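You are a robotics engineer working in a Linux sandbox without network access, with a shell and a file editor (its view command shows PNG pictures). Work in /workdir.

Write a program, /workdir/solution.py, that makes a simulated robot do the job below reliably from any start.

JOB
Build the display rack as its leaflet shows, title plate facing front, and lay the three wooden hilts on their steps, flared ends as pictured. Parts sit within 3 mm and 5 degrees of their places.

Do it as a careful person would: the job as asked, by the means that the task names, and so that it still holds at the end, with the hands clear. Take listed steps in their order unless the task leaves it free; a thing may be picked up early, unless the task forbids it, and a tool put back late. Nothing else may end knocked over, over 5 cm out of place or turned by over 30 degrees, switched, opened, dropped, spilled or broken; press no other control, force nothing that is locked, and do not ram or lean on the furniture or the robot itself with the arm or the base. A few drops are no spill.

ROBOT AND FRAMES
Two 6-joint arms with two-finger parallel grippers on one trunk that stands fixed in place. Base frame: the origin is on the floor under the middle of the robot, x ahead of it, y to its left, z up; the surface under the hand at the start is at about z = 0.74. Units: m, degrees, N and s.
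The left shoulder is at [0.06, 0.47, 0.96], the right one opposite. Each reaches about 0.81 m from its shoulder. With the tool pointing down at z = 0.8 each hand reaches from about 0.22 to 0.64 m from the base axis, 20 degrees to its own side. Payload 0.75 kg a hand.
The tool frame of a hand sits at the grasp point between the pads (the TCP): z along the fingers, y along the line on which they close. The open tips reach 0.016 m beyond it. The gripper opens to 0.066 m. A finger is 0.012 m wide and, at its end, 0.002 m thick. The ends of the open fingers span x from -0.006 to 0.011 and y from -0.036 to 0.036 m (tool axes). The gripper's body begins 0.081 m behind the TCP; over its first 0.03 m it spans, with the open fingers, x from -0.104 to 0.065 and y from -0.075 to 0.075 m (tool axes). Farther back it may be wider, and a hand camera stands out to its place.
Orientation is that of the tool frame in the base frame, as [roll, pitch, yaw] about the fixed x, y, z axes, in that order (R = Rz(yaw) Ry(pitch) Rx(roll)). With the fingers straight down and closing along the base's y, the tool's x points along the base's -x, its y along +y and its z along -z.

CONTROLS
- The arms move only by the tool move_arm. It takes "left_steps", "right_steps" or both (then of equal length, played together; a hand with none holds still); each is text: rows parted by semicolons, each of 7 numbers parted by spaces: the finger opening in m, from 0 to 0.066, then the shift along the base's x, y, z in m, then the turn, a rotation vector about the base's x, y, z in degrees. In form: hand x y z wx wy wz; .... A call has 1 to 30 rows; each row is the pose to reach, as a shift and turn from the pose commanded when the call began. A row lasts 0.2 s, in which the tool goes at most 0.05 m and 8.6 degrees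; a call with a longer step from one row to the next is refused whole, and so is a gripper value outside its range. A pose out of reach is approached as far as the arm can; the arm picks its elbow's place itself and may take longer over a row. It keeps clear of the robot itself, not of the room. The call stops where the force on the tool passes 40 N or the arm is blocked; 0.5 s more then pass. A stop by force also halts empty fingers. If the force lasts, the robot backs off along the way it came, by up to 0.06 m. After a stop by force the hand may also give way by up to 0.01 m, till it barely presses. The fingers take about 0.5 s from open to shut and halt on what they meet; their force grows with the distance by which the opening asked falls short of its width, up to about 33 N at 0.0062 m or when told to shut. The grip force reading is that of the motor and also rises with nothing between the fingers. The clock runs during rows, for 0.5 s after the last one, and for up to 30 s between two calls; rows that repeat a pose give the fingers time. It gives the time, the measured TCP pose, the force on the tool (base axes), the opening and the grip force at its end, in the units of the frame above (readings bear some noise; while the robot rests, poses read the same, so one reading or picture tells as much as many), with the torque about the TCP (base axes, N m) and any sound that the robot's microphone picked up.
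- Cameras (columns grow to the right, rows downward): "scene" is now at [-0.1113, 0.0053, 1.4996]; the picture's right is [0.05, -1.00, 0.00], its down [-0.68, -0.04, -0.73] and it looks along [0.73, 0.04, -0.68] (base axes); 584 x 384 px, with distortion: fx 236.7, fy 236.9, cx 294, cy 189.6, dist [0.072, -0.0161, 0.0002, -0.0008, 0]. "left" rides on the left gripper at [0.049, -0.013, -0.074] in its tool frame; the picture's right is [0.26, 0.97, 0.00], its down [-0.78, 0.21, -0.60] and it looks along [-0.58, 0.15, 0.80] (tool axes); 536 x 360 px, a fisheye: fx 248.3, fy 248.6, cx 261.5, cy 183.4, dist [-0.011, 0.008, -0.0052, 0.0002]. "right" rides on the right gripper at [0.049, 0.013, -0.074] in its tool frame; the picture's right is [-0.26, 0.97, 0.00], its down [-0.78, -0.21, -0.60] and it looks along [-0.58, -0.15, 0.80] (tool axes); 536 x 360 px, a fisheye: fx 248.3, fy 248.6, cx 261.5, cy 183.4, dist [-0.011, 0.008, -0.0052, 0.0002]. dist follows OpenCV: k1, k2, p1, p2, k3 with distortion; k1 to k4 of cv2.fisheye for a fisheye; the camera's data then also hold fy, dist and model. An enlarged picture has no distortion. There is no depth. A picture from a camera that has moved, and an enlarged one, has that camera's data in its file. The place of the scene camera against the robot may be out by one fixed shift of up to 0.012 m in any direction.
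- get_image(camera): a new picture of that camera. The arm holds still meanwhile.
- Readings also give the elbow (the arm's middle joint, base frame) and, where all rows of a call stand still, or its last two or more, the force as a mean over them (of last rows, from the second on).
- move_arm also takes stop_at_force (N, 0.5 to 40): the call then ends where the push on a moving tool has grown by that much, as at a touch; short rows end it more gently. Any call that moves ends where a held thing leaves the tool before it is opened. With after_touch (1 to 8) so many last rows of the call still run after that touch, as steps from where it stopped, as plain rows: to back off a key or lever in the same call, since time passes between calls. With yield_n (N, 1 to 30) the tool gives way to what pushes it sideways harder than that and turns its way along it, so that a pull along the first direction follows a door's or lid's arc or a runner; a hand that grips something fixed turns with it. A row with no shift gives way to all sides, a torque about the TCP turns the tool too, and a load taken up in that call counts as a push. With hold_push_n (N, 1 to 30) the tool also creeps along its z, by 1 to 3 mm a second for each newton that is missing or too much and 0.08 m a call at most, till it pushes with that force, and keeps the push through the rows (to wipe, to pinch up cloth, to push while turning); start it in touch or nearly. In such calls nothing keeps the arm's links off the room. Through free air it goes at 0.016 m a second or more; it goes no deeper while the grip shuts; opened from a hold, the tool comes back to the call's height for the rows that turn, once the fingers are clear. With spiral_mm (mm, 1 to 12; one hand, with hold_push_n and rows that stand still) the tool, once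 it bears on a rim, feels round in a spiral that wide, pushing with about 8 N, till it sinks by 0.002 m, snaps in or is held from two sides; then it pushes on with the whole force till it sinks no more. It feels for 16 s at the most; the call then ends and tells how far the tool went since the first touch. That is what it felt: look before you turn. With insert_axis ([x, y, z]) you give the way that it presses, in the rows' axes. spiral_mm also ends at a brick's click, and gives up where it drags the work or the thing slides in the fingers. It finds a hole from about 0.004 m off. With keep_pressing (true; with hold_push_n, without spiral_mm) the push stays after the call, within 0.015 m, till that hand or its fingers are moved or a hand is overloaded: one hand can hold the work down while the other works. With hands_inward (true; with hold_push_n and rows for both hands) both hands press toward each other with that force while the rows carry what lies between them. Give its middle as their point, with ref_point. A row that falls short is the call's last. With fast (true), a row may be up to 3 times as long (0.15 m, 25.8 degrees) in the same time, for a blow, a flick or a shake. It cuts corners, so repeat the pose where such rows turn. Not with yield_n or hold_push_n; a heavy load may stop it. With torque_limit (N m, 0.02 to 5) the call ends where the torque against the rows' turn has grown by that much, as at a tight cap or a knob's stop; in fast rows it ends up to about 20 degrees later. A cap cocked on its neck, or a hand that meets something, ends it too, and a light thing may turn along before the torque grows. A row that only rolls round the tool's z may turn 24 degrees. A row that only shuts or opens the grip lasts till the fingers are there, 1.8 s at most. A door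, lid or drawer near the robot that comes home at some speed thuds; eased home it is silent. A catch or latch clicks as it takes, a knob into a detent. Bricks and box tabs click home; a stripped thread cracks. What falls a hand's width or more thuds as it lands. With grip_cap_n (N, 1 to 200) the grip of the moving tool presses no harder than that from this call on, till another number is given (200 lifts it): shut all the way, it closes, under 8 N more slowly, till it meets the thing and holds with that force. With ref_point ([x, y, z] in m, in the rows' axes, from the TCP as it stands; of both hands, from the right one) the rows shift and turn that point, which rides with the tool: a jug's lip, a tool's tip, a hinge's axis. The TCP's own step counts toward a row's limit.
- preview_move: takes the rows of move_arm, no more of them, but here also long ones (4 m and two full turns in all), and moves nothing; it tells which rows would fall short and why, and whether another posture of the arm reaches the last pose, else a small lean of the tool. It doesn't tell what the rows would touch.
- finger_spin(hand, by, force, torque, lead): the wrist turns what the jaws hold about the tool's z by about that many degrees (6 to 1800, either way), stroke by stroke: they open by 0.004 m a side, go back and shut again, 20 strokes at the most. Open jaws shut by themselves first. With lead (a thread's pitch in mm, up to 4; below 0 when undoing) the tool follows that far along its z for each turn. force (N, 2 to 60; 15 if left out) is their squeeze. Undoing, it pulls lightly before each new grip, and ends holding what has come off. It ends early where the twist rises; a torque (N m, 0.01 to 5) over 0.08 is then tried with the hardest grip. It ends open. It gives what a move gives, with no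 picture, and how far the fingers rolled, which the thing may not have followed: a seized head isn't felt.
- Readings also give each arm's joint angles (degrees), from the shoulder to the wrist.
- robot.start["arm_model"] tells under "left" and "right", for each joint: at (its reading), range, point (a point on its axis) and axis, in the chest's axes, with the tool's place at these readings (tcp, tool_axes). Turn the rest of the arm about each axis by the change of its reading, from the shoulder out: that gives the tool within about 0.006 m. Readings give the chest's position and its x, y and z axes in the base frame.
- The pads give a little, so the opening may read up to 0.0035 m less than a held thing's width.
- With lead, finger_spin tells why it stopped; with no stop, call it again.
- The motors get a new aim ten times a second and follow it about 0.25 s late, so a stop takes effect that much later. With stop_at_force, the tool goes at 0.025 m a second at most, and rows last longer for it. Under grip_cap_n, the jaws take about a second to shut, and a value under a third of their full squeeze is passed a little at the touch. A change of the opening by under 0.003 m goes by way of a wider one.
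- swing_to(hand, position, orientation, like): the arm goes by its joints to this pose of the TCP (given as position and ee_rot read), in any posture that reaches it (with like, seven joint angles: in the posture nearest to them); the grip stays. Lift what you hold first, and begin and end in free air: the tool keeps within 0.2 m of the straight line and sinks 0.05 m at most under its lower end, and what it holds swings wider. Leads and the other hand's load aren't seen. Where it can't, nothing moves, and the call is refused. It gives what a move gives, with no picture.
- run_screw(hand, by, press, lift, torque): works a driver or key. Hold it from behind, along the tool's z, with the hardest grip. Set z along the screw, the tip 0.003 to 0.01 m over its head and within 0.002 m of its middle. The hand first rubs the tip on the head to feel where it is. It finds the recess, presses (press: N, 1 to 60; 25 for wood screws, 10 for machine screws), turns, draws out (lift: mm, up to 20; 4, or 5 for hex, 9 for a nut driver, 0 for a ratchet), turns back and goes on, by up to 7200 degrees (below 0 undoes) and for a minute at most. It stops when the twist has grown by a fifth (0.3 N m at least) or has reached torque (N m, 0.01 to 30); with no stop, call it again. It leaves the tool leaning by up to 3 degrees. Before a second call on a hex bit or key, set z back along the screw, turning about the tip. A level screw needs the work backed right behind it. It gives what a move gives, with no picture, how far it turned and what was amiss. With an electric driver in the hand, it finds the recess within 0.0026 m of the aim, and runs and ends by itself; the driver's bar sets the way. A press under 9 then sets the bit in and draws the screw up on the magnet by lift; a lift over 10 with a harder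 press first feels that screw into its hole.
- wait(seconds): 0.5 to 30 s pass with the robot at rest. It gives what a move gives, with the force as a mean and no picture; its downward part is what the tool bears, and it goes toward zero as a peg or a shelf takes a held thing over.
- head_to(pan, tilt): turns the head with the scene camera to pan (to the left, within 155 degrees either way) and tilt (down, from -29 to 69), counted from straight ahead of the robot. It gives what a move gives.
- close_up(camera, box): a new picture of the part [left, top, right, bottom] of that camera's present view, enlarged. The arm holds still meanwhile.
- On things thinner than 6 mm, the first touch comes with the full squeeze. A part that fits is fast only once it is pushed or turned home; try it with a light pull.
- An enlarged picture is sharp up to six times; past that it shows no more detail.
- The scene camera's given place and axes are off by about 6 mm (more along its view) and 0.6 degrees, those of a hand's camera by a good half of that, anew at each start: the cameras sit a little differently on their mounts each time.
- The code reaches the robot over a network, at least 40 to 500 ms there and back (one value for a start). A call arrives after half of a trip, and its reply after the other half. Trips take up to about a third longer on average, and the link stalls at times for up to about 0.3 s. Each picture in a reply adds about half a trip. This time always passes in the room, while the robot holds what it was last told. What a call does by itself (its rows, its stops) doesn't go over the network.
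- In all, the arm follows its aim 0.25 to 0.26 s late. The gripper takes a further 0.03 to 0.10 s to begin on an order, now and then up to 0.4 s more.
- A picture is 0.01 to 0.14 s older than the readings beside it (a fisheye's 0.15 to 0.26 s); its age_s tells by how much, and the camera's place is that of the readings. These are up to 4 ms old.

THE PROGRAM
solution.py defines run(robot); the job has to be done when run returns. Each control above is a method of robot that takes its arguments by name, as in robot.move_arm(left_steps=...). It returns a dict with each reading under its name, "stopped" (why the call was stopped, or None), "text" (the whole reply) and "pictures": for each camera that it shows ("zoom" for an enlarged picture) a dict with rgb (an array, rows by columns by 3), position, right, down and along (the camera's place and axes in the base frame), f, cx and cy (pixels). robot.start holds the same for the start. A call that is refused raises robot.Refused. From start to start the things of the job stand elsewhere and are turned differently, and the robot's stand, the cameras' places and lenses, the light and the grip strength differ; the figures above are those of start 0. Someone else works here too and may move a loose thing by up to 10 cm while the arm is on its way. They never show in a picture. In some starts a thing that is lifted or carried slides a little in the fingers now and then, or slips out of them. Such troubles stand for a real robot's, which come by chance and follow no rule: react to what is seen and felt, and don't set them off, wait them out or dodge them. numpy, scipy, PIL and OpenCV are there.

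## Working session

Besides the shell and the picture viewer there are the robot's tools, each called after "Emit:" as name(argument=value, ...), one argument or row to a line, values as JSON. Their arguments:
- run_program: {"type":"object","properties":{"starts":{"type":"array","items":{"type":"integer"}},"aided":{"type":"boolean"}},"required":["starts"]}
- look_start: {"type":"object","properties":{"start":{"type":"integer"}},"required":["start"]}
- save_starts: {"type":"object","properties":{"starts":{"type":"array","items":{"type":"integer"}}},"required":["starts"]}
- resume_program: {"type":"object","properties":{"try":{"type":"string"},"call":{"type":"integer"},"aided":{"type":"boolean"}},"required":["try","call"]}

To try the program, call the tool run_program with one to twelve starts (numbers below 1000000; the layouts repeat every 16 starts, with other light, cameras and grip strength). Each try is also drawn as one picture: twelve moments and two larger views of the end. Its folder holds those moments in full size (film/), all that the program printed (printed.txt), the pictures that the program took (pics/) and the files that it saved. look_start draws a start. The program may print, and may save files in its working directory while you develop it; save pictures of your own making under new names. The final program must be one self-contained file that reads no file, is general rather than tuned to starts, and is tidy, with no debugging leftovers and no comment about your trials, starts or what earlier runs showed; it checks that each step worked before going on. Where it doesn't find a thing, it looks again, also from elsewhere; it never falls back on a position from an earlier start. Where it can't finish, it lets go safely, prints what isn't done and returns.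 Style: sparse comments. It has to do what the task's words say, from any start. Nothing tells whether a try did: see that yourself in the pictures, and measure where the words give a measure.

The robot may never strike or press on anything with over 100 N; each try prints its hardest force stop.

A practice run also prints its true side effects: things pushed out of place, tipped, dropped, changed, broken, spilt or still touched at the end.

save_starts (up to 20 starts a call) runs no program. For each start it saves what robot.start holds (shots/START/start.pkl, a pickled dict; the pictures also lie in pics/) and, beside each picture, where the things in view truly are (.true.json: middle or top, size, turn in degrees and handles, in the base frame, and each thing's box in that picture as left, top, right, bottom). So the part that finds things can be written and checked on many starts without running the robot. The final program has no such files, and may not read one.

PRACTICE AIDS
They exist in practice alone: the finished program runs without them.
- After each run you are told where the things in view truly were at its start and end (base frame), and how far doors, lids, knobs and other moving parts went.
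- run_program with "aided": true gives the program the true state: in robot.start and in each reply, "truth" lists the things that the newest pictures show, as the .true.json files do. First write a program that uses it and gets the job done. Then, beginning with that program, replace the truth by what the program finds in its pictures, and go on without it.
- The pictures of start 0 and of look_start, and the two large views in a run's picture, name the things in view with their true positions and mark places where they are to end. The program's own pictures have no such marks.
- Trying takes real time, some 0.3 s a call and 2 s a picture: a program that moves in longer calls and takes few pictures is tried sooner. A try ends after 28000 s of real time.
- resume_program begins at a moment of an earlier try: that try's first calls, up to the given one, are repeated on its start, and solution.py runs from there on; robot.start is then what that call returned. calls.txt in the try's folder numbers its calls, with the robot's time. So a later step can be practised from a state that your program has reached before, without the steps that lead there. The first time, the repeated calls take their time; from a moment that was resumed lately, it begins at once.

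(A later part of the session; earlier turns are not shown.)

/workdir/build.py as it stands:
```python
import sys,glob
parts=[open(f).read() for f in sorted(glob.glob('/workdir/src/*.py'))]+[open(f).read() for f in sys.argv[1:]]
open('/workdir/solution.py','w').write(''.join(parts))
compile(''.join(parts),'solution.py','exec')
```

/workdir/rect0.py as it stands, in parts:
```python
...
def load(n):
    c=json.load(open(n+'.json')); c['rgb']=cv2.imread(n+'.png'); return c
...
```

```bash
cd /workdir && cat src/h_plan.py
```

```text
# ---------------------------------------------------------------- the leaflet's steps

class Goal:
    """A seat on a host. The nose, a point of the part, goes in first and so many mm deep."""

    way, firm, leaves, uprights = -EZ, True, True, ()
    probes, give, skew, catch, lead_in, play = ([0.2, -2, -4.5],), 2.8, 1.5, 1.5 * MM, 15, spread(0.3, 0.25)

    def __init__(self, name, kind, host, seat, depth, nose=(0, 0, 0)):
        self.name, self.kind, self.host, self.seat = name, kind, host, seat
        self.depth, self.nose, self.part = depth, np.array(nose) * MM, None

    @property
    def world(self):
        return self.host.part.world @ self.seat

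    @property
    def hosts(self):
        return [self.host.part] + [u.part for u in self.host.uprights]

    @property
    def focus(self):
        return apply(self.before(0), self.nose)

    def stage(self, parts):
        return self

    def expect_hosts(self):
        return [host.expect(host.play) for host in self.hosts]

    def bars(self, T):
        """Whether a tool that ends up there would have had to pass through something."""
        return False

    def book(self, part):
        self.part, part.placed, part.play = part, True, self.play
        part.attach(self.host.part)

    def reopen(self):
        part, self.part = self.part, None
        part.placed = False
        part.attach(None)
        return part

    def before(self, mm, aside=0.0):
        """The part's pose with its nose that far short of the hole."""
        return shifted(self.world, aside - self.way * (self.depth + mm) * MM)

    def across(self, degrees):
        return rot(self.way, degrees) @ unit(np.cross(self.way, np.cross(EX, self.way)))

    def error(self, T):
        """How far the nose is short of its seat and how far aside, in mm."""
        d = (apply(T, self.nose) - apply(self.world, self.nose)) / MM
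        return -d @ self.way, d - self.way * (d @ self.way)

    def name_sides(self, part):
        """Of the poses that look the same, gives the part the one nearest to the seat."""
        part.T = part.T @ min(self.kind.turns, key=lambda S: gap(part.world @ S, self.world)[1])

    def engaged(self, part):
        T = min((part.world @ S for S in self.kind.turns), key=lambda T: gap(T, self.world)[1])
        short, aside = self.error(T)
        return -4 < short < self.depth - 3 and np.linalg.norm(aside) < 3 and gap(T, self.world)[1] < 12

    def met(self, part, slack):
        distance = np.linalg.norm(part.centre - apply(self.world, self.kind.centre))
        return distance < (2.3 + slack) * MM and between(part.world[:3, 2], self.world[:3, 2]) < 4


class Hole(Goal):
    """A peg's place in the rail. The rail slides, and its ends and holes look much alike a little farther on."""

    def expect_hosts(self):
        rail, tie = self.host.part, self.host
        short = tie.short(rail)
        rail.T = shifted(rail.T, tie.way * (short - np.clip(short, -MM, MM)))
        return super().expect_hosts()


class Cradle(Goal):
    """A hilt's place in two saddles, which leave it free only along its length."""

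    def met(self, part, slack):
        return super().met(part, slack) and abs(self.error(part.world)[1][1]) < 1.6 + slack


class Window(Goal):
    """The rail, balanced in the right window. The push rocks the upright, so it binds less if it dips."""

    firm, give, catch, tolerance, dip = False, 1.9, 1.8 * MM, 2, 2
    y, face, probes = -68, -SLOT_Y - 9.5, ([0.2, -2, -4], [-6.5], [-9], [-12])

    def __init__(self, kind, base, uprights):
        super().__init__("rail", kind, base, at(0, self.y, 0, 90), self.y + 116 - self.face, (116, 0, 0))
        self.uprights = uprights

    @property
    def hosts(self):
        return [u.part for u in self.uprights]

    @property
    def windows(self):
        return [apply(host.world, np.array([WINDOW_X, 0, WINDOW_Z]) * MM) for host in self.hosts]

    @property
    def way(self):
        a, b = self.windows
        return rot(EX, -self.dip) @ unit(b - a)

    @property
    def world(self):
        a, way = self.windows[0], self.way
        middle = np.mean([apply(host.world, WINDOW_X * MM * EX) for host in self.hosts], axis=0)
        return pose(a + way * (middle - a)[1], align(EY, way)) @ self.seat

    def bars(self, T):
        return apply(T, TIP * MM)[1] > self.windows[0][1] - 22 * MM

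    def ends(self, part):
        return sorted(apply(part.world, np.outer(SIDES, self.nose)), key=lambda p: p[1])

    def threads(self, part, window, slack):
        """Whether the rail's nose is past the rim of this window."""
        a, b = self.ends(part)
        return a[1] < window[1] < b[1] + 6.5 * MM and np.linalg.norm(np.cross(window - a, unit(b - a))) < slack

    def engaged(self, part):
        return self.threads(part, self.windows[0], 12 * MM)

    def met(self, part, slack):
        return False


class Bridge(Window):
    """The rail with its nose in the left window. On the way there it swivels in the right one."""

    leaves, lead_in, tolerance, dip = False, 10, 3.5, 0
    y, face, probes = -46.5, SLOT_Y - 9.5, Window.probes[:3]

    def before(self, mm, aside=0.0):
        T, pivot = super().before(mm), self.windows[0]
        reach = apply(T, self.nose) - pivot
        return pose(pivot, align(reach, reach + aside)) @ pose(-pivot) @ T


class Tie(Bridge):
    """The rail, centred in both windows."""

    y, play = 0, spread([1.5, 0.3, 0.3], 0.25)

    def stage(self, parts):
        if not self.engaged(parts[0]) or parts[0].centre[1] < -0.085:
            return Window(self.kind, self.host, self.uprights)
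        if not self.threads(parts[0], self.windows[1], 3.5 * MM):
            return Bridge(self.kind, self.host, self.uprights)
        return self

    def short(self, part):
        return (self.world[:3, 3] - part.centre) @ self.way

    def met(self, part, slack):
        return self.stage([part]) is self and abs(self.short(part)) < (0.7 + slack) * MM

    def book(self, part):
        self.name_sides(part)
        super().book(part)


def leaflet(kinds, plinth):
    upright, rail, peg, saddle, plate, *hilts = kinds
    names = {-1: "right", 1: "left"}
    base = Goal("plinth", None, None, None, 0)
    base.part = plinth
    uprights = [Goal(names[j] + " upright", upright, base, at(UPRIGHT_X, j * SLOT_Y, PLINTH_TOP), 15, (0, 0, -15))
                for j in SIDES]
    for goal in uprights:
        goal.play = spread(0.3, [1.2, 0.2, 0.2])
    tie = Tie(rail, base, uprights)
    pegs = [Hole(names[j] + " peg", peg, tie, at(j * RAIL_HOLE, 0, 6.8 - 20.2), 20.2) for j in SIDES]
    saddles = [Goal("%s saddle of step %d" % (names[j], 3 - k), saddle, host, at(x, 0, z), 10.3, (0, 0, -10.3))
               for j, host in zip(SIDES, uprights) for k, (x, z) in enumerate(STEPS[::-1])]
    title = Goal("title plate", plate, base, at(PLATE_X, 0, PLINTH_TOP - PLATE_DEPTH), PLATE_DEPTH)
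    laid = [Cradle(kind.name, kind, base, at(HILT_X + x, 0, PLINTH_TOP + z + HILT_REST) @ pose(R=rot(EX, 90)), 9)
            for kind, (x, z) in zip(hilts, STEPS)]
    return uprights + [tie] + pegs + saddles + [title] + laid


# ---------------------------------------------------------------- choosing arms and grasps

HANDOVER, NEVER = 2.5, np.inf
BACK_OFF = 45.0


def tight(obstacles, placed, error=3):
    room = obstacles.clearance(placed, 10 * MM, -0.6 * MM) / MM
    return (error / (room + 1)) ** 2 if room > -0.6 else NEVER


def strain(arm, T):
    """The cost of a posture: a stretched arm and a straight wrist are hard to steer."""
    q = arm.solve(T, margin=0.02)
    if q is None:
        return NEVER
    limits = np.minimum(q - arm.chain.low, arm.chain.high - q)
    return (0.5 / max(q[2] - 0.2, 0.05)) ** 2 + (0.3 / max(q[4], 0.05)) ** 2 + 3 * np.exp(-limits.min() / 0.08)


def cheapest(options, exact, bound=NEVER, most=40):
    """Of pairs of a lower bound and an item, the one whose exact cost is least."""
    best = (bound, None)
    for low, item in sorted(options, key=lambda o: o[0])[:most]:
        if low >= best[0]:
            break
        cost, result = exact(low, item, best[0])
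        if cost < best[0]:
            best = (cost, result)
    return best if best[1] is not None else (NEVER, None)


class Planner:
    """Finds the way of a part to one goal: a first grasp, then as many hand-overs as it takes."""

    def __init__(self, bench, arms, goal):
        self.bench, self.arms, self.goal, self.kind = bench, arms, goal, goal.kind
        self.held = [p for p in bench.loose(goal.kind) if p.parent is not None]
        self.scene = bench.obstacles(self.held + [p for p in bench.loose(goal.kind) if goal.engaged(p)])
        self.known = {}

    def remembered(self, key, work):
            self.known[key] = work()

    def crowding(self, arm, obstacles, T, grasp):
        q = arm.solve(T, margin=0.02)
        cost = tight(obstacles, arm.hand(T, grasp.opening - 4) + arm.limbs(q))
        return cost + (0.3 * tight(obstacles, arm.hand(backed(T, 20), grasp.opening)) if cost < NEVER else 0)

    def placing(self, arm, grasp, turns=None):
        """The cost of setting the part in with this grasp, and which of its like turns to use."""
        goal, seat, high = self.goal, self.goal.world, self.goal.before(16)
        options = []
        for S in turns or self.kind.turns:
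            T = seat @ S @ grasp.T
            eye = T @ arm.mount
            sight = apply(inv(eye), apply(seat, goal.nose))
            in_view = (np.abs(sight[:2]) < sight[2] * np.array([1.1, 0.65])).all()
            cost = strain(arm, T) if in_view and not goal.bars(T) else NEVER
            if cost < NEVER:
                cost = max(cost, strain(arm, high @ S @ grasp.T)) + 0.1 * strain(arm, backed(T, 30))
                cost += 1.5 * (1 - abs(eye[:3, :3] @ unit(sight) @ goal.way)) ** 2 + (np.linalg.norm(sight) / 0.16) ** 2
                options.append((grasp.cost + cost + 3 * max(eye[2, 2] + 0.3, 0), S))

        def exact(low, S, _):
            cost = self.crowding(arm, self.scene, seat @ S @ grasp.T, grasp)
            if cost < NEVER:
                cost = max([cost] + [tight(self.scene, arm.hand(X @ S @ grasp.T, grasp.width)) for X in (seat, high)])
            return low + cost, S

        return cheapest([o for o in options if o[0] < NEVER], exact, most=12)

    def onward(self, arm, grasp, passes, bound=NEVER):
        """The cost from here on, and either the turn for the goal or the hand-over that comes next."""
        direct = self.remembered((arm, grasp), lambda: self.placing(arm, grasp))
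        if passes == 0 or min(direct[0], bound) < HANDOVER + 1:
            return direct
        taker, mine = self.arms[-arm.side], grasp.T
        options = []
        for other in self.kind.grasps:
            rest = self.onward(taker, other, 0)[0] if passes == 1 else HANDOVER + 1 + other.cost
            for S in self.kind.turns[::1 + len(self.kind.turns) // 12] if rest < NEVER else ():
                T = S @ other.T
                apart = np.linalg.norm(apply(T, TIP * MM) - apply(mine, TIP * MM))
                opposed = between(T[:3, 2], mine[:3, 2])
                if apart > 9 * MM and (opposed > 55 or apart > 0.1):
                    cost = HANDOVER + rest + ((opposed - 105) / 90) ** 2 + sum(p.repeats(T) for p in self.held)
                    options.append((cost, (other, S, rest)))
        holding = Obstacles(solids_of(arm.hand(mine, grasp.width)))
        leaving = Obstacles(holding.solids + solids_of(grasp.open_fingers(0, 12, 25)))

        def exact(low, item, best):
            other, S, rest = item
            turned = other.turned(S)
            cost = low + tight(leaving, taker.hand(turned.T, other.width), 6.5)
            if cost < best:
                cost += tight(holding, turned.open_fingers(0, 12), 4)
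            if cost < best and passes > 1:
                cost += self.remembered((taker, other, 1), lambda: self.onward(taker, other, 1))[0] - rest
            if cost >= best:
                return NEVER, None
            more, X = self.meeting(arm, grasp, taker, turned)
            return cost + more, (X, turned)

        handed = cheapest(options, exact, min(direct[0], bound), most=250 if passes == 1 else 60)
        return min(direct, handed, key=lambda plan: plan[0])

    def meeting(self, giver, grasp, taker, other):
        """Where in the air the part can change hands."""
        a, b = grasp.T, other.T
        across = unit(apply(a, [0, 0, -0.2]) - apply(b, [0, 0, -0.2])) * giver.side
        middle = (a[:3, 3] + b[:3, 3]) / 2
        front = apply(giver.base, [0.37, 0, 0])
        place = np.array([min(front[0], -0.02), front[1], 0.13 + self.kind.radius * 0.6])
        options, hands = [], ((giver, a), (taker, b))
        for roll, yaw in itertools.product(range(0, 360, 20), (-25, 0, 25)):
            R = rot(EZ, yaw) @ rot(EY, roll) @ align(across, EY)
            X = pose(place - R @ middle, R)
            eyes = (X @ a @ giver.mount)[2, 2], (X @ b @ taker.mount)[2, 2]
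            if max(eyes) < 0.3:
                cost = strain(giver, X @ a)
                cost += strain(taker, X @ b) if cost < NEVER else 0
                if cost < NEVER and all(strain(arm, backed(X @ T, BACK_OFF)) < NEVER for arm, T in hands):
                    options.append((0.5 * cost + sum(max(e + 0.5, 0) for e in eyes), X))

        def exact(low, X, _):
            bodies = [arm.hand(X @ T, 40) + arm.limbs(arm.solve(X @ T, margin=0.02)) for arm, T in hands]
            clear = self.scene.clearance(bodies[0] + bodies[1] + [(X, self.kind.shape)], 25 * MM, 20 * MM) > 20 * MM
            clear = clear and Obstacles(solids_of(bodies[0][2:])).clearance(bodies[1][3:], 25 * MM, 20 * MM) > 20 * MM
            return (low if clear else NEVER), X

        return cheapest(options, exact, most=8)

    def fetch(self, parts):
        """The arm, the part and the grasp to begin with, or None."""
        options = []
        for part in parts:
            engaged, around = self.goal.engaged(part), self.bench.obstacles([part])
            if engaged:
                self.goal.name_sides(part)
            awkward = 3.0 * (len(parts) > 1 and part.world[2, 2] < 0.9) + 20 * engaged
            for arm, grasp in itertools.product(self.arms.values(), self.kind.grasps):
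                picks = []
                for S in self.kind.turns:
                    T = part.world @ S @ grasp.T
                    cost = strain(arm, T) if T[2, 2] < 0.1 else NEVER
                    if cost < NEVER:
                        cost += 0.2 * strain(arm, backed(T, BACK_OFF)) + 3 * max((T @ arm.mount)[2, 2] + 0.3, 0)
                        cost += 0.2 * strain(arm, self.goal.world @ S @ grasp.T if engaged else shifted(T, 0.04 * EZ))
                        picks.append((0.6 * cost + part.repeats(S @ grasp.T), S))

                def exact(low, S, _):
                    return low + self.crowding(arm, around, part.world @ S @ grasp.T, grasp), S

                for cost, S in [cheapest([p], exact) for p in picks] if engaged else [cheapest(picks, exact, most=8)]:
                    if cost < NEVER:
                        options.append((cost - awkward, arm, part, grasp, S, engaged))

        best = (NEVER, None)
        for passes in range(3):
            def total(_, option, bound):
                cost, arm, _, grasp, S, engaged = option
                rest = self.placing(arm, grasp, [S]) if engaged else self.onward(arm, grasp, passes, bound - cost)
                return cost + rest[0], option

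            bounded = [(o[0] + (HANDOVER + 1 + 0.5 * o[3].cost / max(passes, 1)) * passes, o) for o in options]
            best = min(best, cheapest(bounded, total, best[0], most=(2000, 25, 6)[passes]), key=lambda plan: plan[0])
        last_resort = min((o for o in options if not o[5]), key=lambda o: o[0] + o[3].cost, default=None)
        if not (best[1] or last_resort):
            return None
        _, arm, part, grasp, S, _ = best[1] or last_resort
        return arm, part, grasp.turned(S)

    def snatch(self, parts):
        """The same with a grasp that is askew, which reaches farther."""
        options, angles = [], ((30, 38, 45, 52, 60), range(-56, 57, 8), (0, 180))
        for part, S, (point, axis, width, depth, cost) in itertools.product(parts, self.kind.turns, self.kind.pinches):
            X, back = part.world @ S, inv(part.world)
            place, axis = apply(X, np.array(point) * MM), X[:3, :3] @ axis
            for arm, tilt, swing, roll in itertools.product(self.arms.values(), *angles) if abs(axis[2]) < 0.13 else ():
                x, y, _ = place - apply(arm.base, arm.chain.shoulder)
                R = rot(EZ, np.degrees(np.arctan2(y, x)) + swing) @ rot(EY, -tilt) @ DOWN @ rot(EZ, roll)
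                T, turn = pinching(place, R, depth), align(R[:, 1], axis * np.sign(axis @ R[:, 1]))
                if angle(turn) < 50:
                    low = cost + strain(arm, T) + (angle(turn) / 20) ** 2 + 3 * max((T @ arm.mount)[2, 2] + 0.3, 0)
                    square = Grasp(back @ pinching(place, turn @ R, depth), width)
                    options.append((low + part.repeats(back @ T), (arm, part, T, square)))

        def exact(low, option, _):
            arm, part, T, square = option
            own = Obstacles(solids_of([(part.world, part.shape)]))
            for width in np.arange(square.width + 2, WIDEST - 7, 2):
                grasp = Grasp(inv(part.world) @ T, width, square=square)
                if own.clearance(fingers_at(T, width) + fingers_at(backed(T, 12), grasp.opening), MM, 0) > 0:
                    cost = (width - square.width) / 4 + self.crowding(arm, self.bench.obstacles([part]), T, grasp)
                    return low + cost, (arm, part, grasp)
            return NEVER, None

        return cheapest(options, exact, most=400)[1]

    def prod(self, end, way, travel):
        """An arm, the turn of its tool and the corner of its shut fingertips with which to push this point along."""
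        corners, options = np.array([(x, y, TIP[2]) for x in (7.9, -1.8) for y in (-1.8, 1.8)]) * MM, []
        angles = (35, 50, 65), (-30, 0, 30), range(0, 360, 30)
        for arm, tilt, swing, roll in itertools.product(self.arms.values(), *angles):
            R = align(EZ, rot(EZ, swing) @ rot(np.cross(way, EZ), tilt) @ -EZ) @ rot(EZ, roll)
            tip = max(corners, key=lambda p: R @ p @ way)
            poses = [pose(end + way * s - R @ tip, R) for s in (-0.02, travel)]
            cost = max(strain(arm, T) for T in poses) + 3 * max((poses[0] @ arm.mount)[2, 2] + 0.5, 0)
            options.append((cost + (swing / 60) ** 2 + max(arm.side * way[1], 0), (arm, R, tip, poses)))

        def exact(low, option, _):
            arm, R, tip, poses = option
            return low + sum(self.crowding(arm, self.scene, T, Grasp(T, -8)) for T in poses), (arm, R, tip)

        found = cheapest([o for o in options if o[0] < NEVER], exact)[1]
        if found is None:
            raise Trouble("no hand gets at the end of the %s" % self.kind.name)
        return found
```

```bash
cd /workdir && cat tmp/sim.py && ./py - <<'E'
import json
d=json.load(open('shots/9/pics/000_scene.true.json'))
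for t in (d if isinstance(d,list) else d.get('things',d)):
    print(t)
E
```

```text
"""kinematic dry run of the job on the true layouts, no vision"""
from dev import *
import time
def truth(n):
    d=json.load(open('/workdir/shots/%d/pics/000_scene.true.json'%(n%16))); return d['things'] if isinstance(d,dict) else d
def toolinfo(T):
    z=T[:3,2]; return 'tilt %2.0f az %4.0f camz %.1f'%(between(z,-EZ),np.degrees(np.arctan2(z[1],z[0])),(T@nominal_mount(1))[2,2])
class Fake:
    def __init__(s,n):
        s.start=pickle.load(open('/workdir/shots/%d/start.pkl'%n,'rb')); s.t=0; s.calls=0; s.looks=0; s.worst=[]
        s.ch={k:Chain(s.start['arm_model'][k],s.start['chest position']) for k in ('left','right')}
        s.q={k:np.radians(np.array(s.start[k+'_joint angles'])[JOINTS]) for k in s.ch}; s.w={k:0.066 for k in s.ch}; s.catch={k:0 for k in s.ch}
    def reply(s):
        r={'stopped':None,'time':s.t,'text':''}; s.calls+=1
        for k in s.ch:
            T=s.ch[k].fk(s.q[k]); r[k+'_position']=T[:3,3]; r[k+'_ee_rot']=Rotation.from_matrix(T[:3,:3]).as_euler('xyz',degrees=True)
            r[k+'_joint angles']=np.degrees(np.insert(s.q[k],2,0)); r[k+'_grip_width']=max(s.w[k],s.catch[k]); r[k+'_contact_force']=np.zeros(3)
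        return r
    def swing_to(s,**k): s.q[k['hand']]=np.radians(np.array(k['like'])[JOINTS]); return s.reply()
    def move_arm(s,**k):
        for side in s.ch:
            if side+'_steps' in k:
                A=s.ch[side].fk(s.q[side]); rows=[np.array(r.split(),float) for r in k[side+'_steps'].split(';')]; s.t+=0.2*len(rows)+0.8
                for r in rows:
                    T=pose(A[:3,3]+r[1:4],rotv(np.radians(r[4:]))@A[:3,:3]); q=min(s.ch[side].solutions(T,-0.01),key=lambda q:np.abs(q-s.q[side]).sum(),default=None); s.w[side]=r[0]
                    if q is None or np.abs(q-s.q[side]).max()>0.8: print('   !! row unreachable/jump',side,None if q is None else np.degrees(q-s.q[side]))
                    if q is not None: s.q[side]=q
        return s.reply()
Arm.calibrate=lambda s,v:None
Arm.play=lambda s,q:(np.zeros(6),np.full(6,1e-9))
class F: views=[None]
def look(self,arm,parts=(),goal=None):
    r=getattr(self.robot,'r',self.robot); r.t+=0.5; r.looks+=1
    for p in parts:
        p.merit=0.8
        if getattr(p,'placed',0): continue
        g=getattr(self,'seating',None)
        if g is not None and g.firm and p.parent is not None and g.error(p.world)[0]<0: p.T=inv(p.parent.world)@shifted(p.world,g.way*g.error(p.world)[0]*MM)
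    return F
if os.environ.get('SMOKE'):
    real=Job.look; fake=look; SEEN={}
    def get_image(s,camera):
        p=dict(s.start['pictures'][camera]); T=s.ch[camera].fk(s.q[camera])@nominal_mount(1 if camera=='left' else -1)
        p.update(position=T[:3,3],right=T[:3,0],down=T[:3,1],along=T[:3,2]); return {'pictures':{camera:p},'text':''}
    def close_up(s,camera,box):
        p=s.start['pictures']['scene'] if camera=='scene' else get_image(s,camera)['pictures'][camera]; k=584/(box[2]-box[0])
        return {'pictures':{'zoom':dict(**{a:p[a] for a in('position','right','down','along')},rgb=p['rgb'],f=p['f']*k,cx=(p['cx']-box[0])*k,cy=(p['cy']-box[1])*k)},'text':''}
    Fake.get_image=get_image; Fake.close_up=close_up
    def look(self,arm,parts=(),goal=None):
        b=self.bench
        key=(goal and goal.name,len(parts))
        if key not in SEEN:
            fr=b.things+[b.head,arm.camera,arm.tool]; keep=[f.T for f in fr]; e=arm.error,arm.doubt,arm.q
            SEEN[key]=real(self,arm,parts,goal)
            for f,T in zip(fr,keep): f.T=T
            arm.error,arm.doubt,arm.q=e
        fake(self,arm,parts,goal); return SEEN[key]
Job.look=look
def search(s,k):
    if not PUT: return
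    k=getattr(k,'kind',k); p=PUT.pop(); LINE.append('PUT %s'%(p.centre*1000).round()); s.bench.parts.append(Part(k,shifted(p.world,-EZ*(p.shape.points@p.world[2,:3]+p.world[2,3]).min()),FLAT))
PUT=[]; _put=Job.put_down
def put(s,arm,g): p=arm.held; _put(s,arm,g); search(s,p.kind) if not PUT.append(p) else 0
Job.put_down=put
Job.search=search
_close=Job.close_on
def close_on(self,arm,part,grasp):
    getattr(self.robot,'r',self.robot).catch[arm.name]=(grasp.square.width-1)*MM; _close(self,arm,part,grasp)
    LINE.append('%s[%s bend %.0f w%.0f p%s]'%(arm.name[0].upper(),toolinfo(arm.tool.world),np.degrees(arm.q[2]-.196),grasp.width,(apply(grasp.T,[0.003,0,0.013])*1000).round().astype(int)))
Job.close_on=close_on
_set=Job.set_in
def set_in(self,arm,goal):
    g=Grasp(inv(arm.held.world)@arm.tool.world,arm.width+1); T=goal.world@g.T; q=arm.solve(T,0)
    LINE.append('-> %s bend %.2f wrist %.2f room %.1f'%(toolinfo(T),q[2]-.2,q[4],self.obstacles(arm).clearance(arm.hand(T,g.opening-4))*1000))
    self.seating=goal; _set(self,arm,goal); self.seating=None
Job.set_in=set_in
if os.environ.get('SMOKE'):
    os.makedirs('tmp/smoke',exist_ok=True); os.chdir('tmp/smoke'); exec(open('/workdir/exp/debug.py').read())
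def build(n):
    r=Fake(n); r.Refused=KeyError; r=Wrap(r) if os.environ.get('SMOKE') else r; j=Job(r); tr=truth(n); U=min([t['centre'] for t in tr if t['name']=='stepped upright'],key=lambda c:c[1]); O=np.array([U[0]-0.0575,U[1]-0.215,0.752])
    K={k.name:k for k in j.bench.kinds}
    def add(name,R,c): k=K[name]; j.bench.parts.append(Part(k,pose(c-R@k.centre,R),FLAT))
    for t in tr:
        c=np.array(t['centre'])-O; n=t['name']; R=rot(EZ,t['yaw']+90)
        if n=='stepped upright': add('upright',np.eye(3),c)
        if n=='hilt saddle': add('saddle',R@rot(EX if t['tilt']>80 else EY,t['tilt']),c)
        if n=='locking peg': add('peg',R,c)
        if n=='oak tie rail': add('rail',rot(EZ,t['yaw']),c)
        if 'wooden hilt' in n: add(n.replace('wooden ',''),rot(EZ,t['yaw'])@rot(EY,90),c)
    if os.environ.get('HOME_RAIL'): j.bench.parts=[p for p in j.bench.parts if p.name!='rail']
    for k in j.bench.kinds:
        if j.bench.missing(k) and k.homes: j.bench.parts.append(Part(k,k.homes[0],FLAT))
    for a in j.arms.values(): a.follow([a.rest])
    for a in j.arms.values(): a.base=pose(-O); a.place(a.q); a.overlook(np.array([10,-40*a.side,80])*MM); a.follow([a.rest])
    p=r.start['pictures']['scene']; j.bench.head=Frame(pose(-O)@camera_pose(p)); j.bench.whole=View(p,j.bench.head)
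    return j
if __name__=='__main__':
  for n in map(int,sys.argv[1:]):
    j=build(n); print('== layout',n)
    for g in j.goals:
        LINE=[]; t=time.time(); t0=j.robot.t
        try: j.achieve(g)
        except Trouble as e: print('FAILED',e,LINE); break
        if g.name==os.environ.get('STOP'): j.goals[:]=j.goals[:j.goals.index(g)+1]
        print('%-16s %4.1fs %3.0f'%(g.name.replace(' of step','')[:16],time.time()-t,j.robot.t-t0),' '.join(LINE),flush=True)
    LINE=[]; [j.review(g) for g in j.goals if isinstance(g,Cradle) and g.part]; print('review',LINE)
    print('sim',j.robot.t,'calls',j.robot.calls,'looks',j.robot.looks)
{'name': 'stepped upright', 'centre': [0.663, 0.175, 0.805], 'size': [0.019, 0.15, 0.105], 'yaw': -90.0, 'tilt': 0, 'foot_top_z': [0.753, 0.858], 'box': [210, 122, 221, 163]}
{'name': 'stepped upright', 'centre': [0.663, 0.245, 0.805], 'size': [0.019, 0.15, 0.105], 'yaw': -90.0, 'tilt': 0, 'foot_top_z': [0.753, 0.858], 'box': [192, 124, 205, 165]}
{'name': 'oak tie rail', 'centre': [0.79, -0.409, 0.759], 'size': [0.232, 0.024, 0.014], 'yaw': -77.0, 'tilt': 0, 'foot_top_z': [0.752, 0.766]}
{'name': 'locking peg', 'centre': [0.468, 0.267, 0.782], 'size': [0.021, 0.021, 0.06], 'yaw': 71.0, 'tilt': 0, 'foot_top_z': [0.752, 0.812], 'box': [186, 180, 195, 192]}
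{'name': 'locking peg', 'centre': [0.492, 0.16, 0.782], 'size': [0.021, 0.021, 0.06], 'yaw': -173.0, 'tilt': 0, 'foot_top_z': [0.752, 0.812], 'box': [217, 172, 225, 183]}
{'name': 'hilt saddle', 'centre': [0.656, 0.421, 0.748], 'size': [0.016, 0.042, 0.031], 'yaw': 91.0, 'tilt': 90, 'foot_top_z': [0.74, 0.756], 'box': [154, 157, 164, 166]}
{'name': 'hilt saddle', 'centre': [0.585, 0.409, 0.748], 'size': [0.016, 0.042, 0.031], 'yaw': -114.0, 'tilt': 90, 'foot_top_z': [0.74, 0.756], 'box': [152, 168, 165, 178]}
{'name': 'hilt saddle', 'centre': [0.465, 0.08, 0.767], 'size': [0.016, 0.042, 0.031], 'yaw': 2.0, 'tilt': 0, 'foot_top_z': [0.752, 0.783], 'box': [237, 178, 249, 186]}
{'name': 'hilt saddle', 'centre': [0.45, 0.028, 0.767], 'size': [0.016, 0.042, 0.031], 'yaw': 110.0, 'tilt': 0, 'foot_top_z': [0.752, 0.783], 'box': [253, 177, 261, 189]}
{'name': 'hilt saddle', 'centre': [0.454, 0.143, 0.768], 'size': [0.016, 0.042, 0.031], 'yaw': 9.0, 'tilt': 3, 'foot_top_z': [0.751, 0.784], 'box': [220, 182, 233, 190]}
{'name': 'hilt saddle', 'centre': [0.779, 0.294, 0.767], 'size': [0.016, 0.042, 0.031], 'yaw': -138.0, 'tilt': 0, 'foot_top_z': [0.752, 0.783], 'box': [188, 131, 195, 140]}
{'name': 'brass title plate', 'centre': [0.453, -0.04, 0.767], 'size': [0.08, 0.003, 0.03], 'yaw': -90.0, 'tilt': 0, 'foot_top_z': [0.752, 0.782], 'box': [264, 176, 285, 183]}
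{'name': 'cream wooden hilt', 'centre': [0.558, -0.35, 0.774], 'size': [0.21, 0.038, 0.038], 'yaw': -90.0, 'tilt': 0, 'foot_top_z': [0.755, 0.793], 'box': [318, 143, 368, 157]}
{'name': 'red wooden hilt', 'centre': [0.633, -0.35, 0.774], 'size': [0.21, 0.038, 0.038], 'yaw': -90.0, 'tilt': 0, 'foot_top_z': [0.755, 0.793], 'box': [314, 132, 362, 145]}
{'name': 'brown wooden hilt', 'centre': [0.483, -0.35, 0.774], 'size': [0.21, 0.038, 0.038], 'yaw': -90.0, 'tilt': 0, 'foot_top_z': [0.755, 0.793], 'box': [322, 156, 374, 170]}
{'name': 'walnut plinth', 'centre': [0.605, -0.04, 0.761], 'size': [0.3, 0.195, 0.019], 'yaw': -90.0, 'tilt': 0, 'foot_top_z': [0.752, 0.771], 'box': [233, 134, 308, 177]}
```

```bash
cd /workdir && cat src/c_kin.py src/d_parts.py
```

```text
# ---------------------------------------------------------------- kinematics

JOINTS = [0, 1, 3, 4, 5, 6]
UPPER_ARM, FOREARM, HAND = np.array([0.05955, 0, 0.3]), 0.3, 0.1997


def rz(a):
    c, s = np.cos(a), np.sin(a)
    return np.array([[c, -s, 0], [s, c, 0], [0, 0, 1]])


def ry(a):
    c, s = np.cos(a), np.sin(a)
    return np.array([[c, 0, s], [0, 1, 0], [-s, 0, c]])


class Chain:
    """One arm; joint angles in radians, without the dummy third joint."""

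    def __init__(self, model, chest):
        self.shoulder = np.array(chest) + model["point"][1]
        self.way = np.sign(model["axis"][0][2])
        self.low, self.high = np.radians(np.array(model["range"])[JOINTS]).T

    def links(self, q):
        base = rz(self.way * q[0])
        upper, fore = base @ ry(q[1]), base @ ry(q[1] + q[2])
        elbow = self.shoulder + upper @ UPPER_ARM
        wrist = elbow + fore[:, 2] * FOREARM
        rolled = fore @ rz(self.way * q[3])
        tool = rolled @ ry(q[4]) @ rz(self.way * q[5])
        axes = np.array([self.way * EZ, base[:, 1], base[:, 1], self.way * fore[:, 2], rolled[:, 1],
                         self.way * tool[:, 2]])
        points = np.array([self.shoulder, self.shoulder, elbow, wrist, wrist, wrist])
        return pose(wrist + tool[:, 2] * HAND, tool), axes, points

    def fk(self, q):
        return self.links(q)[0]

    def jacobian(self, q):
        """Motion of the tool in its own axes by the joints."""
        T, axes, points = self.links(q)
        return np.vstack([(np.cross(axes, T[:3, 3] - points) @ T[:3, :3]).T, (axes @ T[:3, :3]).T])

    def solutions(self, T, margin=0.0):
        d = T[:3, 3] - T[:3, 2] * HAND - self.shoulder
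        upper, reach = np.linalg.norm(UPPER_ARM), np.linalg.norm(d)
        c = (reach ** 2 - upper ** 2 - FOREARM ** 2) / (2 * upper * FOREARM)
        if abs(c) > 1:
            return []
        bend, crank = np.arccos(c), np.arctan2(UPPER_ARM[0], UPPER_ARM[2])
        waist = np.arctan2(d[1], d[0])
        lean = np.arctan2(np.hypot(d[0], d[1]), d[2]) - np.arctan2(FOREARM * np.sin(bend), upper + FOREARM * c)
        M = (rz(waist) @ ry(lean + bend)).T @ T[:3, :3]
        found = []
        for s in (1, -1):
            q = np.array([self.way * waist, lean - crank, bend + crank, self.way * np.arctan2(s * M[1, 2], s * M[0, 2]),
                          s * np.arccos(np.clip(M[2, 2], -1, 1)), self.way * np.arctan2(s * M[2, 1], -s * M[2, 0])])
            if (q > self.low + margin).all() and (q < self.high - margin).all():
                found.append(q)
        return found

    def from_reading(self, angles, T):
        """The joint angles, sharpened by the finer reading of the tool's place."""
        q = np.radians(np.array(angles)[JOINTS])
        w = np.r_[np.full(3, 1 / (0.1 * MM)), np.full(3, 1 / np.radians(0.1))]
        A = np.vstack([self.jacobian(q) * w[:, None], np.eye(6) / np.radians(0.1)])
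        return q + np.linalg.lstsq(A, np.r_[offset(self.fk(q), T) * w, np.zeros(6)], rcond=None)[0]


def read_pose(reply, side):
    turn = Rotation.from_euler("xyz", reply[side + "_ee_rot"], degrees=True)
    return pose(reply[side + "_position"], turn.as_matrix())


# ---------------------------------------------------------------- the kit, in mm from the middle of the plinth's place

TABLE, PLINTH_TOP = -12.0, 19.0
SLOT_X, SLOT_Y, UPRIGHT_X, PLATE_X = 12.5, 70.0, 13.3, -82.5
STEPS = [(-50.0, 30.0), (0.0, 60.0), (50.0, 90.0)]
WINDOW_X, WINDOW_Z, RAIL_HOLE = 47.0, 46.0, 91.0
HILT_X, HILT_REST, PLATE_DEPTH = 14.0, 25.6, 8.0


def mat_shape():
    s = Shape().box((-177.3, 342), (-439.5, 419.4), (TABLE, 0), 0.5, weight=0.3)
    for i, j in itertools.product(SIDES, SIDES):
        for x, y in ((106, 120), (67.5, 158.5)):
            s.turned([(0, 7.5), (11, 7.5), (11, 0)], i * x, j * y, creases=(1,))

    def holder(x, y, length, width, height):
        return s.box((x - length / 2, x + length / 2), (y - width / 2, y + width / 2), (0, height), 0.6)

    for x, y in itertools.product((-137.5, -65.5), (210, 275, 340)):
        holder(x, y, 36.5, 25.5, 12).slot(x, y, 12, 21, 10)
    for x in (12.5, 92.5):
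        holder(x, 355, 24.7, 24.7, 20.6).bore(x, 355, 20.6, 4.5)
    for y in (215, 285):
        holder(57.5, y, 97.4, 29.2, 15.3)
    for y in (-245, -365):
        holder(112.5, y, 28, 8, 10)
    for x, y, i in itertools.product((-122.5, -47.5, 27.5), (-250, -370), SIDES):
        s.block((x + i * 11, x + i * 21), (y - 5, y + 5), (0, 13))
    return holder(-152.5, 0, 14.3, 91, 7.5)


def room_shape():
    s = Shape().block((-400, 900), (-1000, 1000), (-200, TABLE))
    s.block((-400, 900), (505, 1000), (TABLE, 70))
    return s.solid([(x, y, z) for x, z in ((148, 0), (250, 330), (330, 0)) for y in (-222, 163)])


def plinth_shape():
    s = Shape(1).box((-97.3, 97.3), (-150, 150), (0, PLINTH_TOP), 1.0)
    for j in SIDES:
        s.slot(SLOT_X, j * SLOT_Y, PLINTH_TOP, 80.6, 12.6)
    return s.slot(PLATE_X, 0, PLINTH_TOP, 4.0, 81.2)


def tenon(s, half, width, depth):
    s.slab([(-half, -depth), (half, -depth), (half, 0), (-half, 0)], width, 0.4, skip=(2,))
    return s.block((-half, half), (-width, width), (-depth, 1))


def upright_shape():
    outline = [(-75, 0), (75, 0), (75, 89.8), (25, 89.8), (25, 59.9), (-25, 59.9), (-25, 30), (-75, 30)]
    s = Shape().slab(outline, 9.5, 0.5)
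    for x, z in STEPS:
        s.block((x - 25, 75), (-9.5, 9.5), (0, z)).slot(x, 0, z, 20.5, 9.4)
    for j in SIDES:
        s.rim([[WINDOW_X + i * 12.4, j * 9.5, WINDOW_Z + k * 7.3] for i, k in CORNERS], j * EY)
    return tenon(s, 40, 6, 15)


def saddle_shape():
    outline = [(-21, 0), (21, 0), (21, 20.2), (16.4, 20.2), (0, 3.9), (-16.4, 20.2), (-21, 20.2)]
    s = Shape(1).slab(outline, 8, 0.5)
    for i in SIDES:
        s.solid([(i * x, y, z) for x, z in outline[1:5] + [(0, 0)] for y in (-8, 8)])
    return tenon(s, 10, 4.5, 10.3)


def peg_shape():
    p = [(0, 0), (0, 3.6), (20.2, 3.6), (20.2, 10.4), (24.7, 10.4), (29.5, 5.65), (43.4, 5.65), (49, 7.4),
         (58.4, 7.4), (60, 6.5), (60, 0)]
    return Shape(1).turned(p, creases=(4,), body=[p[:3], p[3:6], p[5:7], p[6:]])


def rail_shape():
    s = Shape().faceted([(i * (114 + d), j * (12 - d), k * (6.8 - d))
                         for i, j, k, d in itertools.product(SIDES, SIDES, SIDES, (0, 2))], 0.5)
    for i, up in itertools.product(SIDES, SIDES):
        s.bore(i * RAIL_HOLE, 0, up * 6.8, 4.05, up)
    return s


def plate_shape():
    return Shape().box((-1.45, 1.45), (-40, 40), (0, 30), 0.2, foot=1)


def hilt_shape():
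    knob = [(-105, 0), (-105, 7.5), (-99, 14), (-95, 14), (-92, 13), (-88, 15), (-46, 15), (-42, 15), (-41, 15)]
    flare = [(33, 15), (34, 15), (38, 15), (83, 15), (86, 10), (92, 10), (97, 19), (105, 19), (105, 0)]
    s = Shape().turned(knob, creases=(6, 7)).turned(flare, creases=(1, 2), body=[flare[:5], flare[4:6], flare[5:]])
    return s.turned([(-41, 16.5), (33, 16.5)], outline=False)


# ---------------------------------------------------------------- the gripper, in mm in the tool's axes

WIDEST, TIP = 66.0, np.array([3.0, 0, 16.0])


def finger_shape(side):
    def face(x, z, back=0.0):
        return np.array([x, side * (0.1012 * (16 - z) - 0.22 + back), z])

    inner, s = unit([0, -side, -0.1]), Shape(1)
    a, b, c = face(7.9, 16), face(-1.8, 16), face(1.9, -1.55)
    s.edge(b, face(-25.5, -50.4), inner, unit([-1, 0, 0.28])).edge(a, b, inner, EZ)
    s.edge(face(7.9, 16, 2), [14.4, side * 15.5, -15.4], unit([1, 0, 0.2]), unit([0, side, 0.45]))
    s.edge(c, face(-17, -54.4), inner, unit([1, 0, -0.3]), -1, 0.6, 1)
    s.edge(c, face(6.8, -26), inner, unit([-1, 0, -0.2]), -1, 0.6)
    blade = ((7.9, 16, 2), (-1.8, 16, 2), (18, -34, 20), (-20, -34, 20))
    root = ((18, -34, 20), (-20, -34, 20), (27, -45, 19), (-28, -48, 19), (27, -58, 18), (-28, -58, 18),
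            (18, -72, 17), (-21, -72, 17))
    for piece in (blade, root):
        s.solid([face(x, z, k * back) for x, z, back in piece for k in (0, 1)])
    return s


def palm_shape(side):
    s = Shape().block((-26, 26), (-75, 75), (-102, -70)).block((-42, 30), (-25, 25), (-175, -80))
    camera = ((26, -76), (49, -71), (63, -84), (49, -97), (26, -92))
    motor = ((-41, -110), (-74, -106), (-111, -92), (-121, -117), (-84, -139), (-41, -136))
    s.solid([(x, y - side * 13, z) for x, z in camera for y in (-12, 12)])
    return s.solid([(x, y, z) for x, z in motor for y in (-25, 25)])


def nominal_mount(side):
    return camera_pose(dict(position=[0.0485, -0.013 * side, -0.0742], right=[0.26 * side, 0.966, 0],
                            down=[-0.775, 0.207 * side, -0.6], along=[-0.58, 0.153 * side, 0.8]))


FINGER_SHAPES = {side: finger_shape(side) for side in SIDES}
PALM_SHAPES = {side: palm_shape(side) for side in SIDES}


def fingers_at(T, opening):
    return [(T @ at(0, s * opening / 2, 0), FINGER_SHAPES[s]) for s in SIDES]
```

View /workdir/shots/9/pics/000_scene.png

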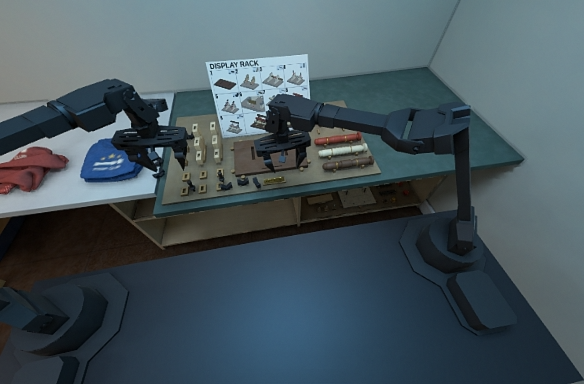

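```bash
cd /workdir && ./py build.py && cat tmp/dev.py | head -20; (time HOME_RAIL=1 timeout 500 ./py tmp/sim.py 9) 2>&1 | cut -c1-330
```

```text
== layout 9
right upright     3.6s  79 L[tilt 45 az    0 camz -0.2 bend 51 w19 p[43  0 69]] R[tilt 18 az   50 camz -0.9 bend 73 w19 p[-49   0  14]] -> tilt 45 az   -0 camz -1.0 bend 1.15 wrist 0.61 room 8.8
left upright      1.2s  43 L[tilt 60 az    0 camz 0.1 bend 67 w19 p[-14   0  24]] -> tilt 60 az   -0 camz 0.1 bend 0.66 wrist 0.78 room 14.3
rail             21.6s 179 R[tilt 38 az   56 camz -0.3 bend 28 w46 p[-28   0   0]] L[tilt 65 az  -15 camz -0.6 bend 90 w24 p[42  0  0]] R[tilt 77 az  102 camz -0.2 bend 98 w25 p[-79   1   2]] -> tilt 31 az   65 camz -0.5 bend 0.47 wrist 1.05 room 30.0 R[tilt 31 az   65 camz -0.5 bend 33 w25 p[-105    1    2]] -> tilt 33 az   66 
e_arm.py:161: UserWarning: Gimbal lock detected. Setting third angle to zero since it is not possible to uniquely determine all angles.
right peg         5.9s  81 L[tilt 45 az   41 camz -1.0 bend 92 w15 p[ 0 -1 52]] R[tilt 70 az  105 camz 0.2 bend 84 w11 p[ 1  1 36]] -> tilt 90 az   60 camz 0.6 bend 0.96 wrist 0.98 room 2.0
left peg          4.2s  51 L[tilt 75 az   -8 camz 0.4 bend 102 w11 p[ 0  1 36]] -> tilt 75 az  -60 camz 0.4 bend 0.75 wrist 0.60 room 0.7
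right saddle 3    2.5s  42 R[tilt 45 az   20 camz -1.0 bend 68 w16 p[14  0  7]] -> tilt 45 az   -0 camz -1.0 bend 0.66 wrist 0.80 room 3.1
right saddle 2    2.9s  73 L[tilt  0 az   46 camz -0.8 bend 64 w20 p[-18   5  10]] R[tilt 51 az  114 camz -0.7 bend 69 w16 p[14  0  7]] -> tilt 30 az   -0 camz -1.0 bend 0.70 wrist 0.94 room 3.1
right saddle 1    1.6s  51 R[tilt 30 az   92 camz -1.0 bend 25 w16 p[-14   0   7]] -> tilt 30 az   -0 camz -1.0 bend 1.02 wrist 0.78 room 3.0
left saddle 3     8.7s 129 L[tilt  3 az  -81 camz -0.8 bend 64 w16 p[-14   0   7]] R[tilt 82 az   82 camz -0.4 bend 99 w16 p[14  0  7]] L[tilt 74 az  -77 camz -0.6 bend 104 w16 p[-14   0   7]] -> tilt 75 az    0 camz 0.4 bend 0.47 wrist 0.81 room 3.1
left saddle 2     4.9s  50 L[tilt 45 az  -29 camz -1.0 bend 30 w22 p[-14   0   7]] -> tilt 45 az    0 camz -1.0 bend 0.45 wrist 0.94 room 3.0
left saddle 1     6.4s 123 L[tilt 45 az   36 camz -0.2 bend 64 w22 p[-17   4  10]] R[tilt 70 az  102 camz -0.8 bend 87 w42 p[ 0  0 10]] L[tilt 55 az -102 camz -0.6 bend 81 w16 p[-14   0   7]] -> tilt 45 az    0 camz -1.0 bend 0.63 wrist 0.85 room 3.2
title plate       1.5s  42 R[tilt 30 az   90 camz -1.0 bend 60 w3 p[ 0 27 19]] -> tilt 30 az   90 camz -1.0 bend 0.59 wrist 1.00 room 6.0
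cream hilt        1.4s  28 R[tilt 15 az   90 camz -0.9 bend 68 w33 p[ 6  0 -5]] -> tilt 33 az   28 camz -0.7 bend 0.79 wrist 0.68 room 19.9
red hilt          1.3s  28 R[tilt 33 az   66 camz -0.9 bend 59 w33 p[ 5  1 -6]] -> tilt 41 az   49 camz -0.8 bend 0.63 wrist 0.65 room 5.0
FAILED the brown hilt isn't in place ['R[tilt 45 az   90 camz -1.0 bend 91 w33 p[ 4  0 -7]]', 'PUT [-120. -330.   17.]', 'R[tilt  1 az -150 camz -0.8 bend 85 w33 p[ 6  0 -3]]', 'PUT [-120. -330.   17.]', 'R[tilt  1 az -150 camz -0.8 bend 85 w33 p[ 6  0 -3]]', 'PUT [-120. -330.   17.]', 'R[tilt  1 az -150 camz -0.8 bend 85 w33 p[
review []
sim 1276.300000000003 calls 613 looks 193

real	1m26.762s
user	1m26.357s
sys	0m0.167scat: tmp/dev.py: No such file or directory
```

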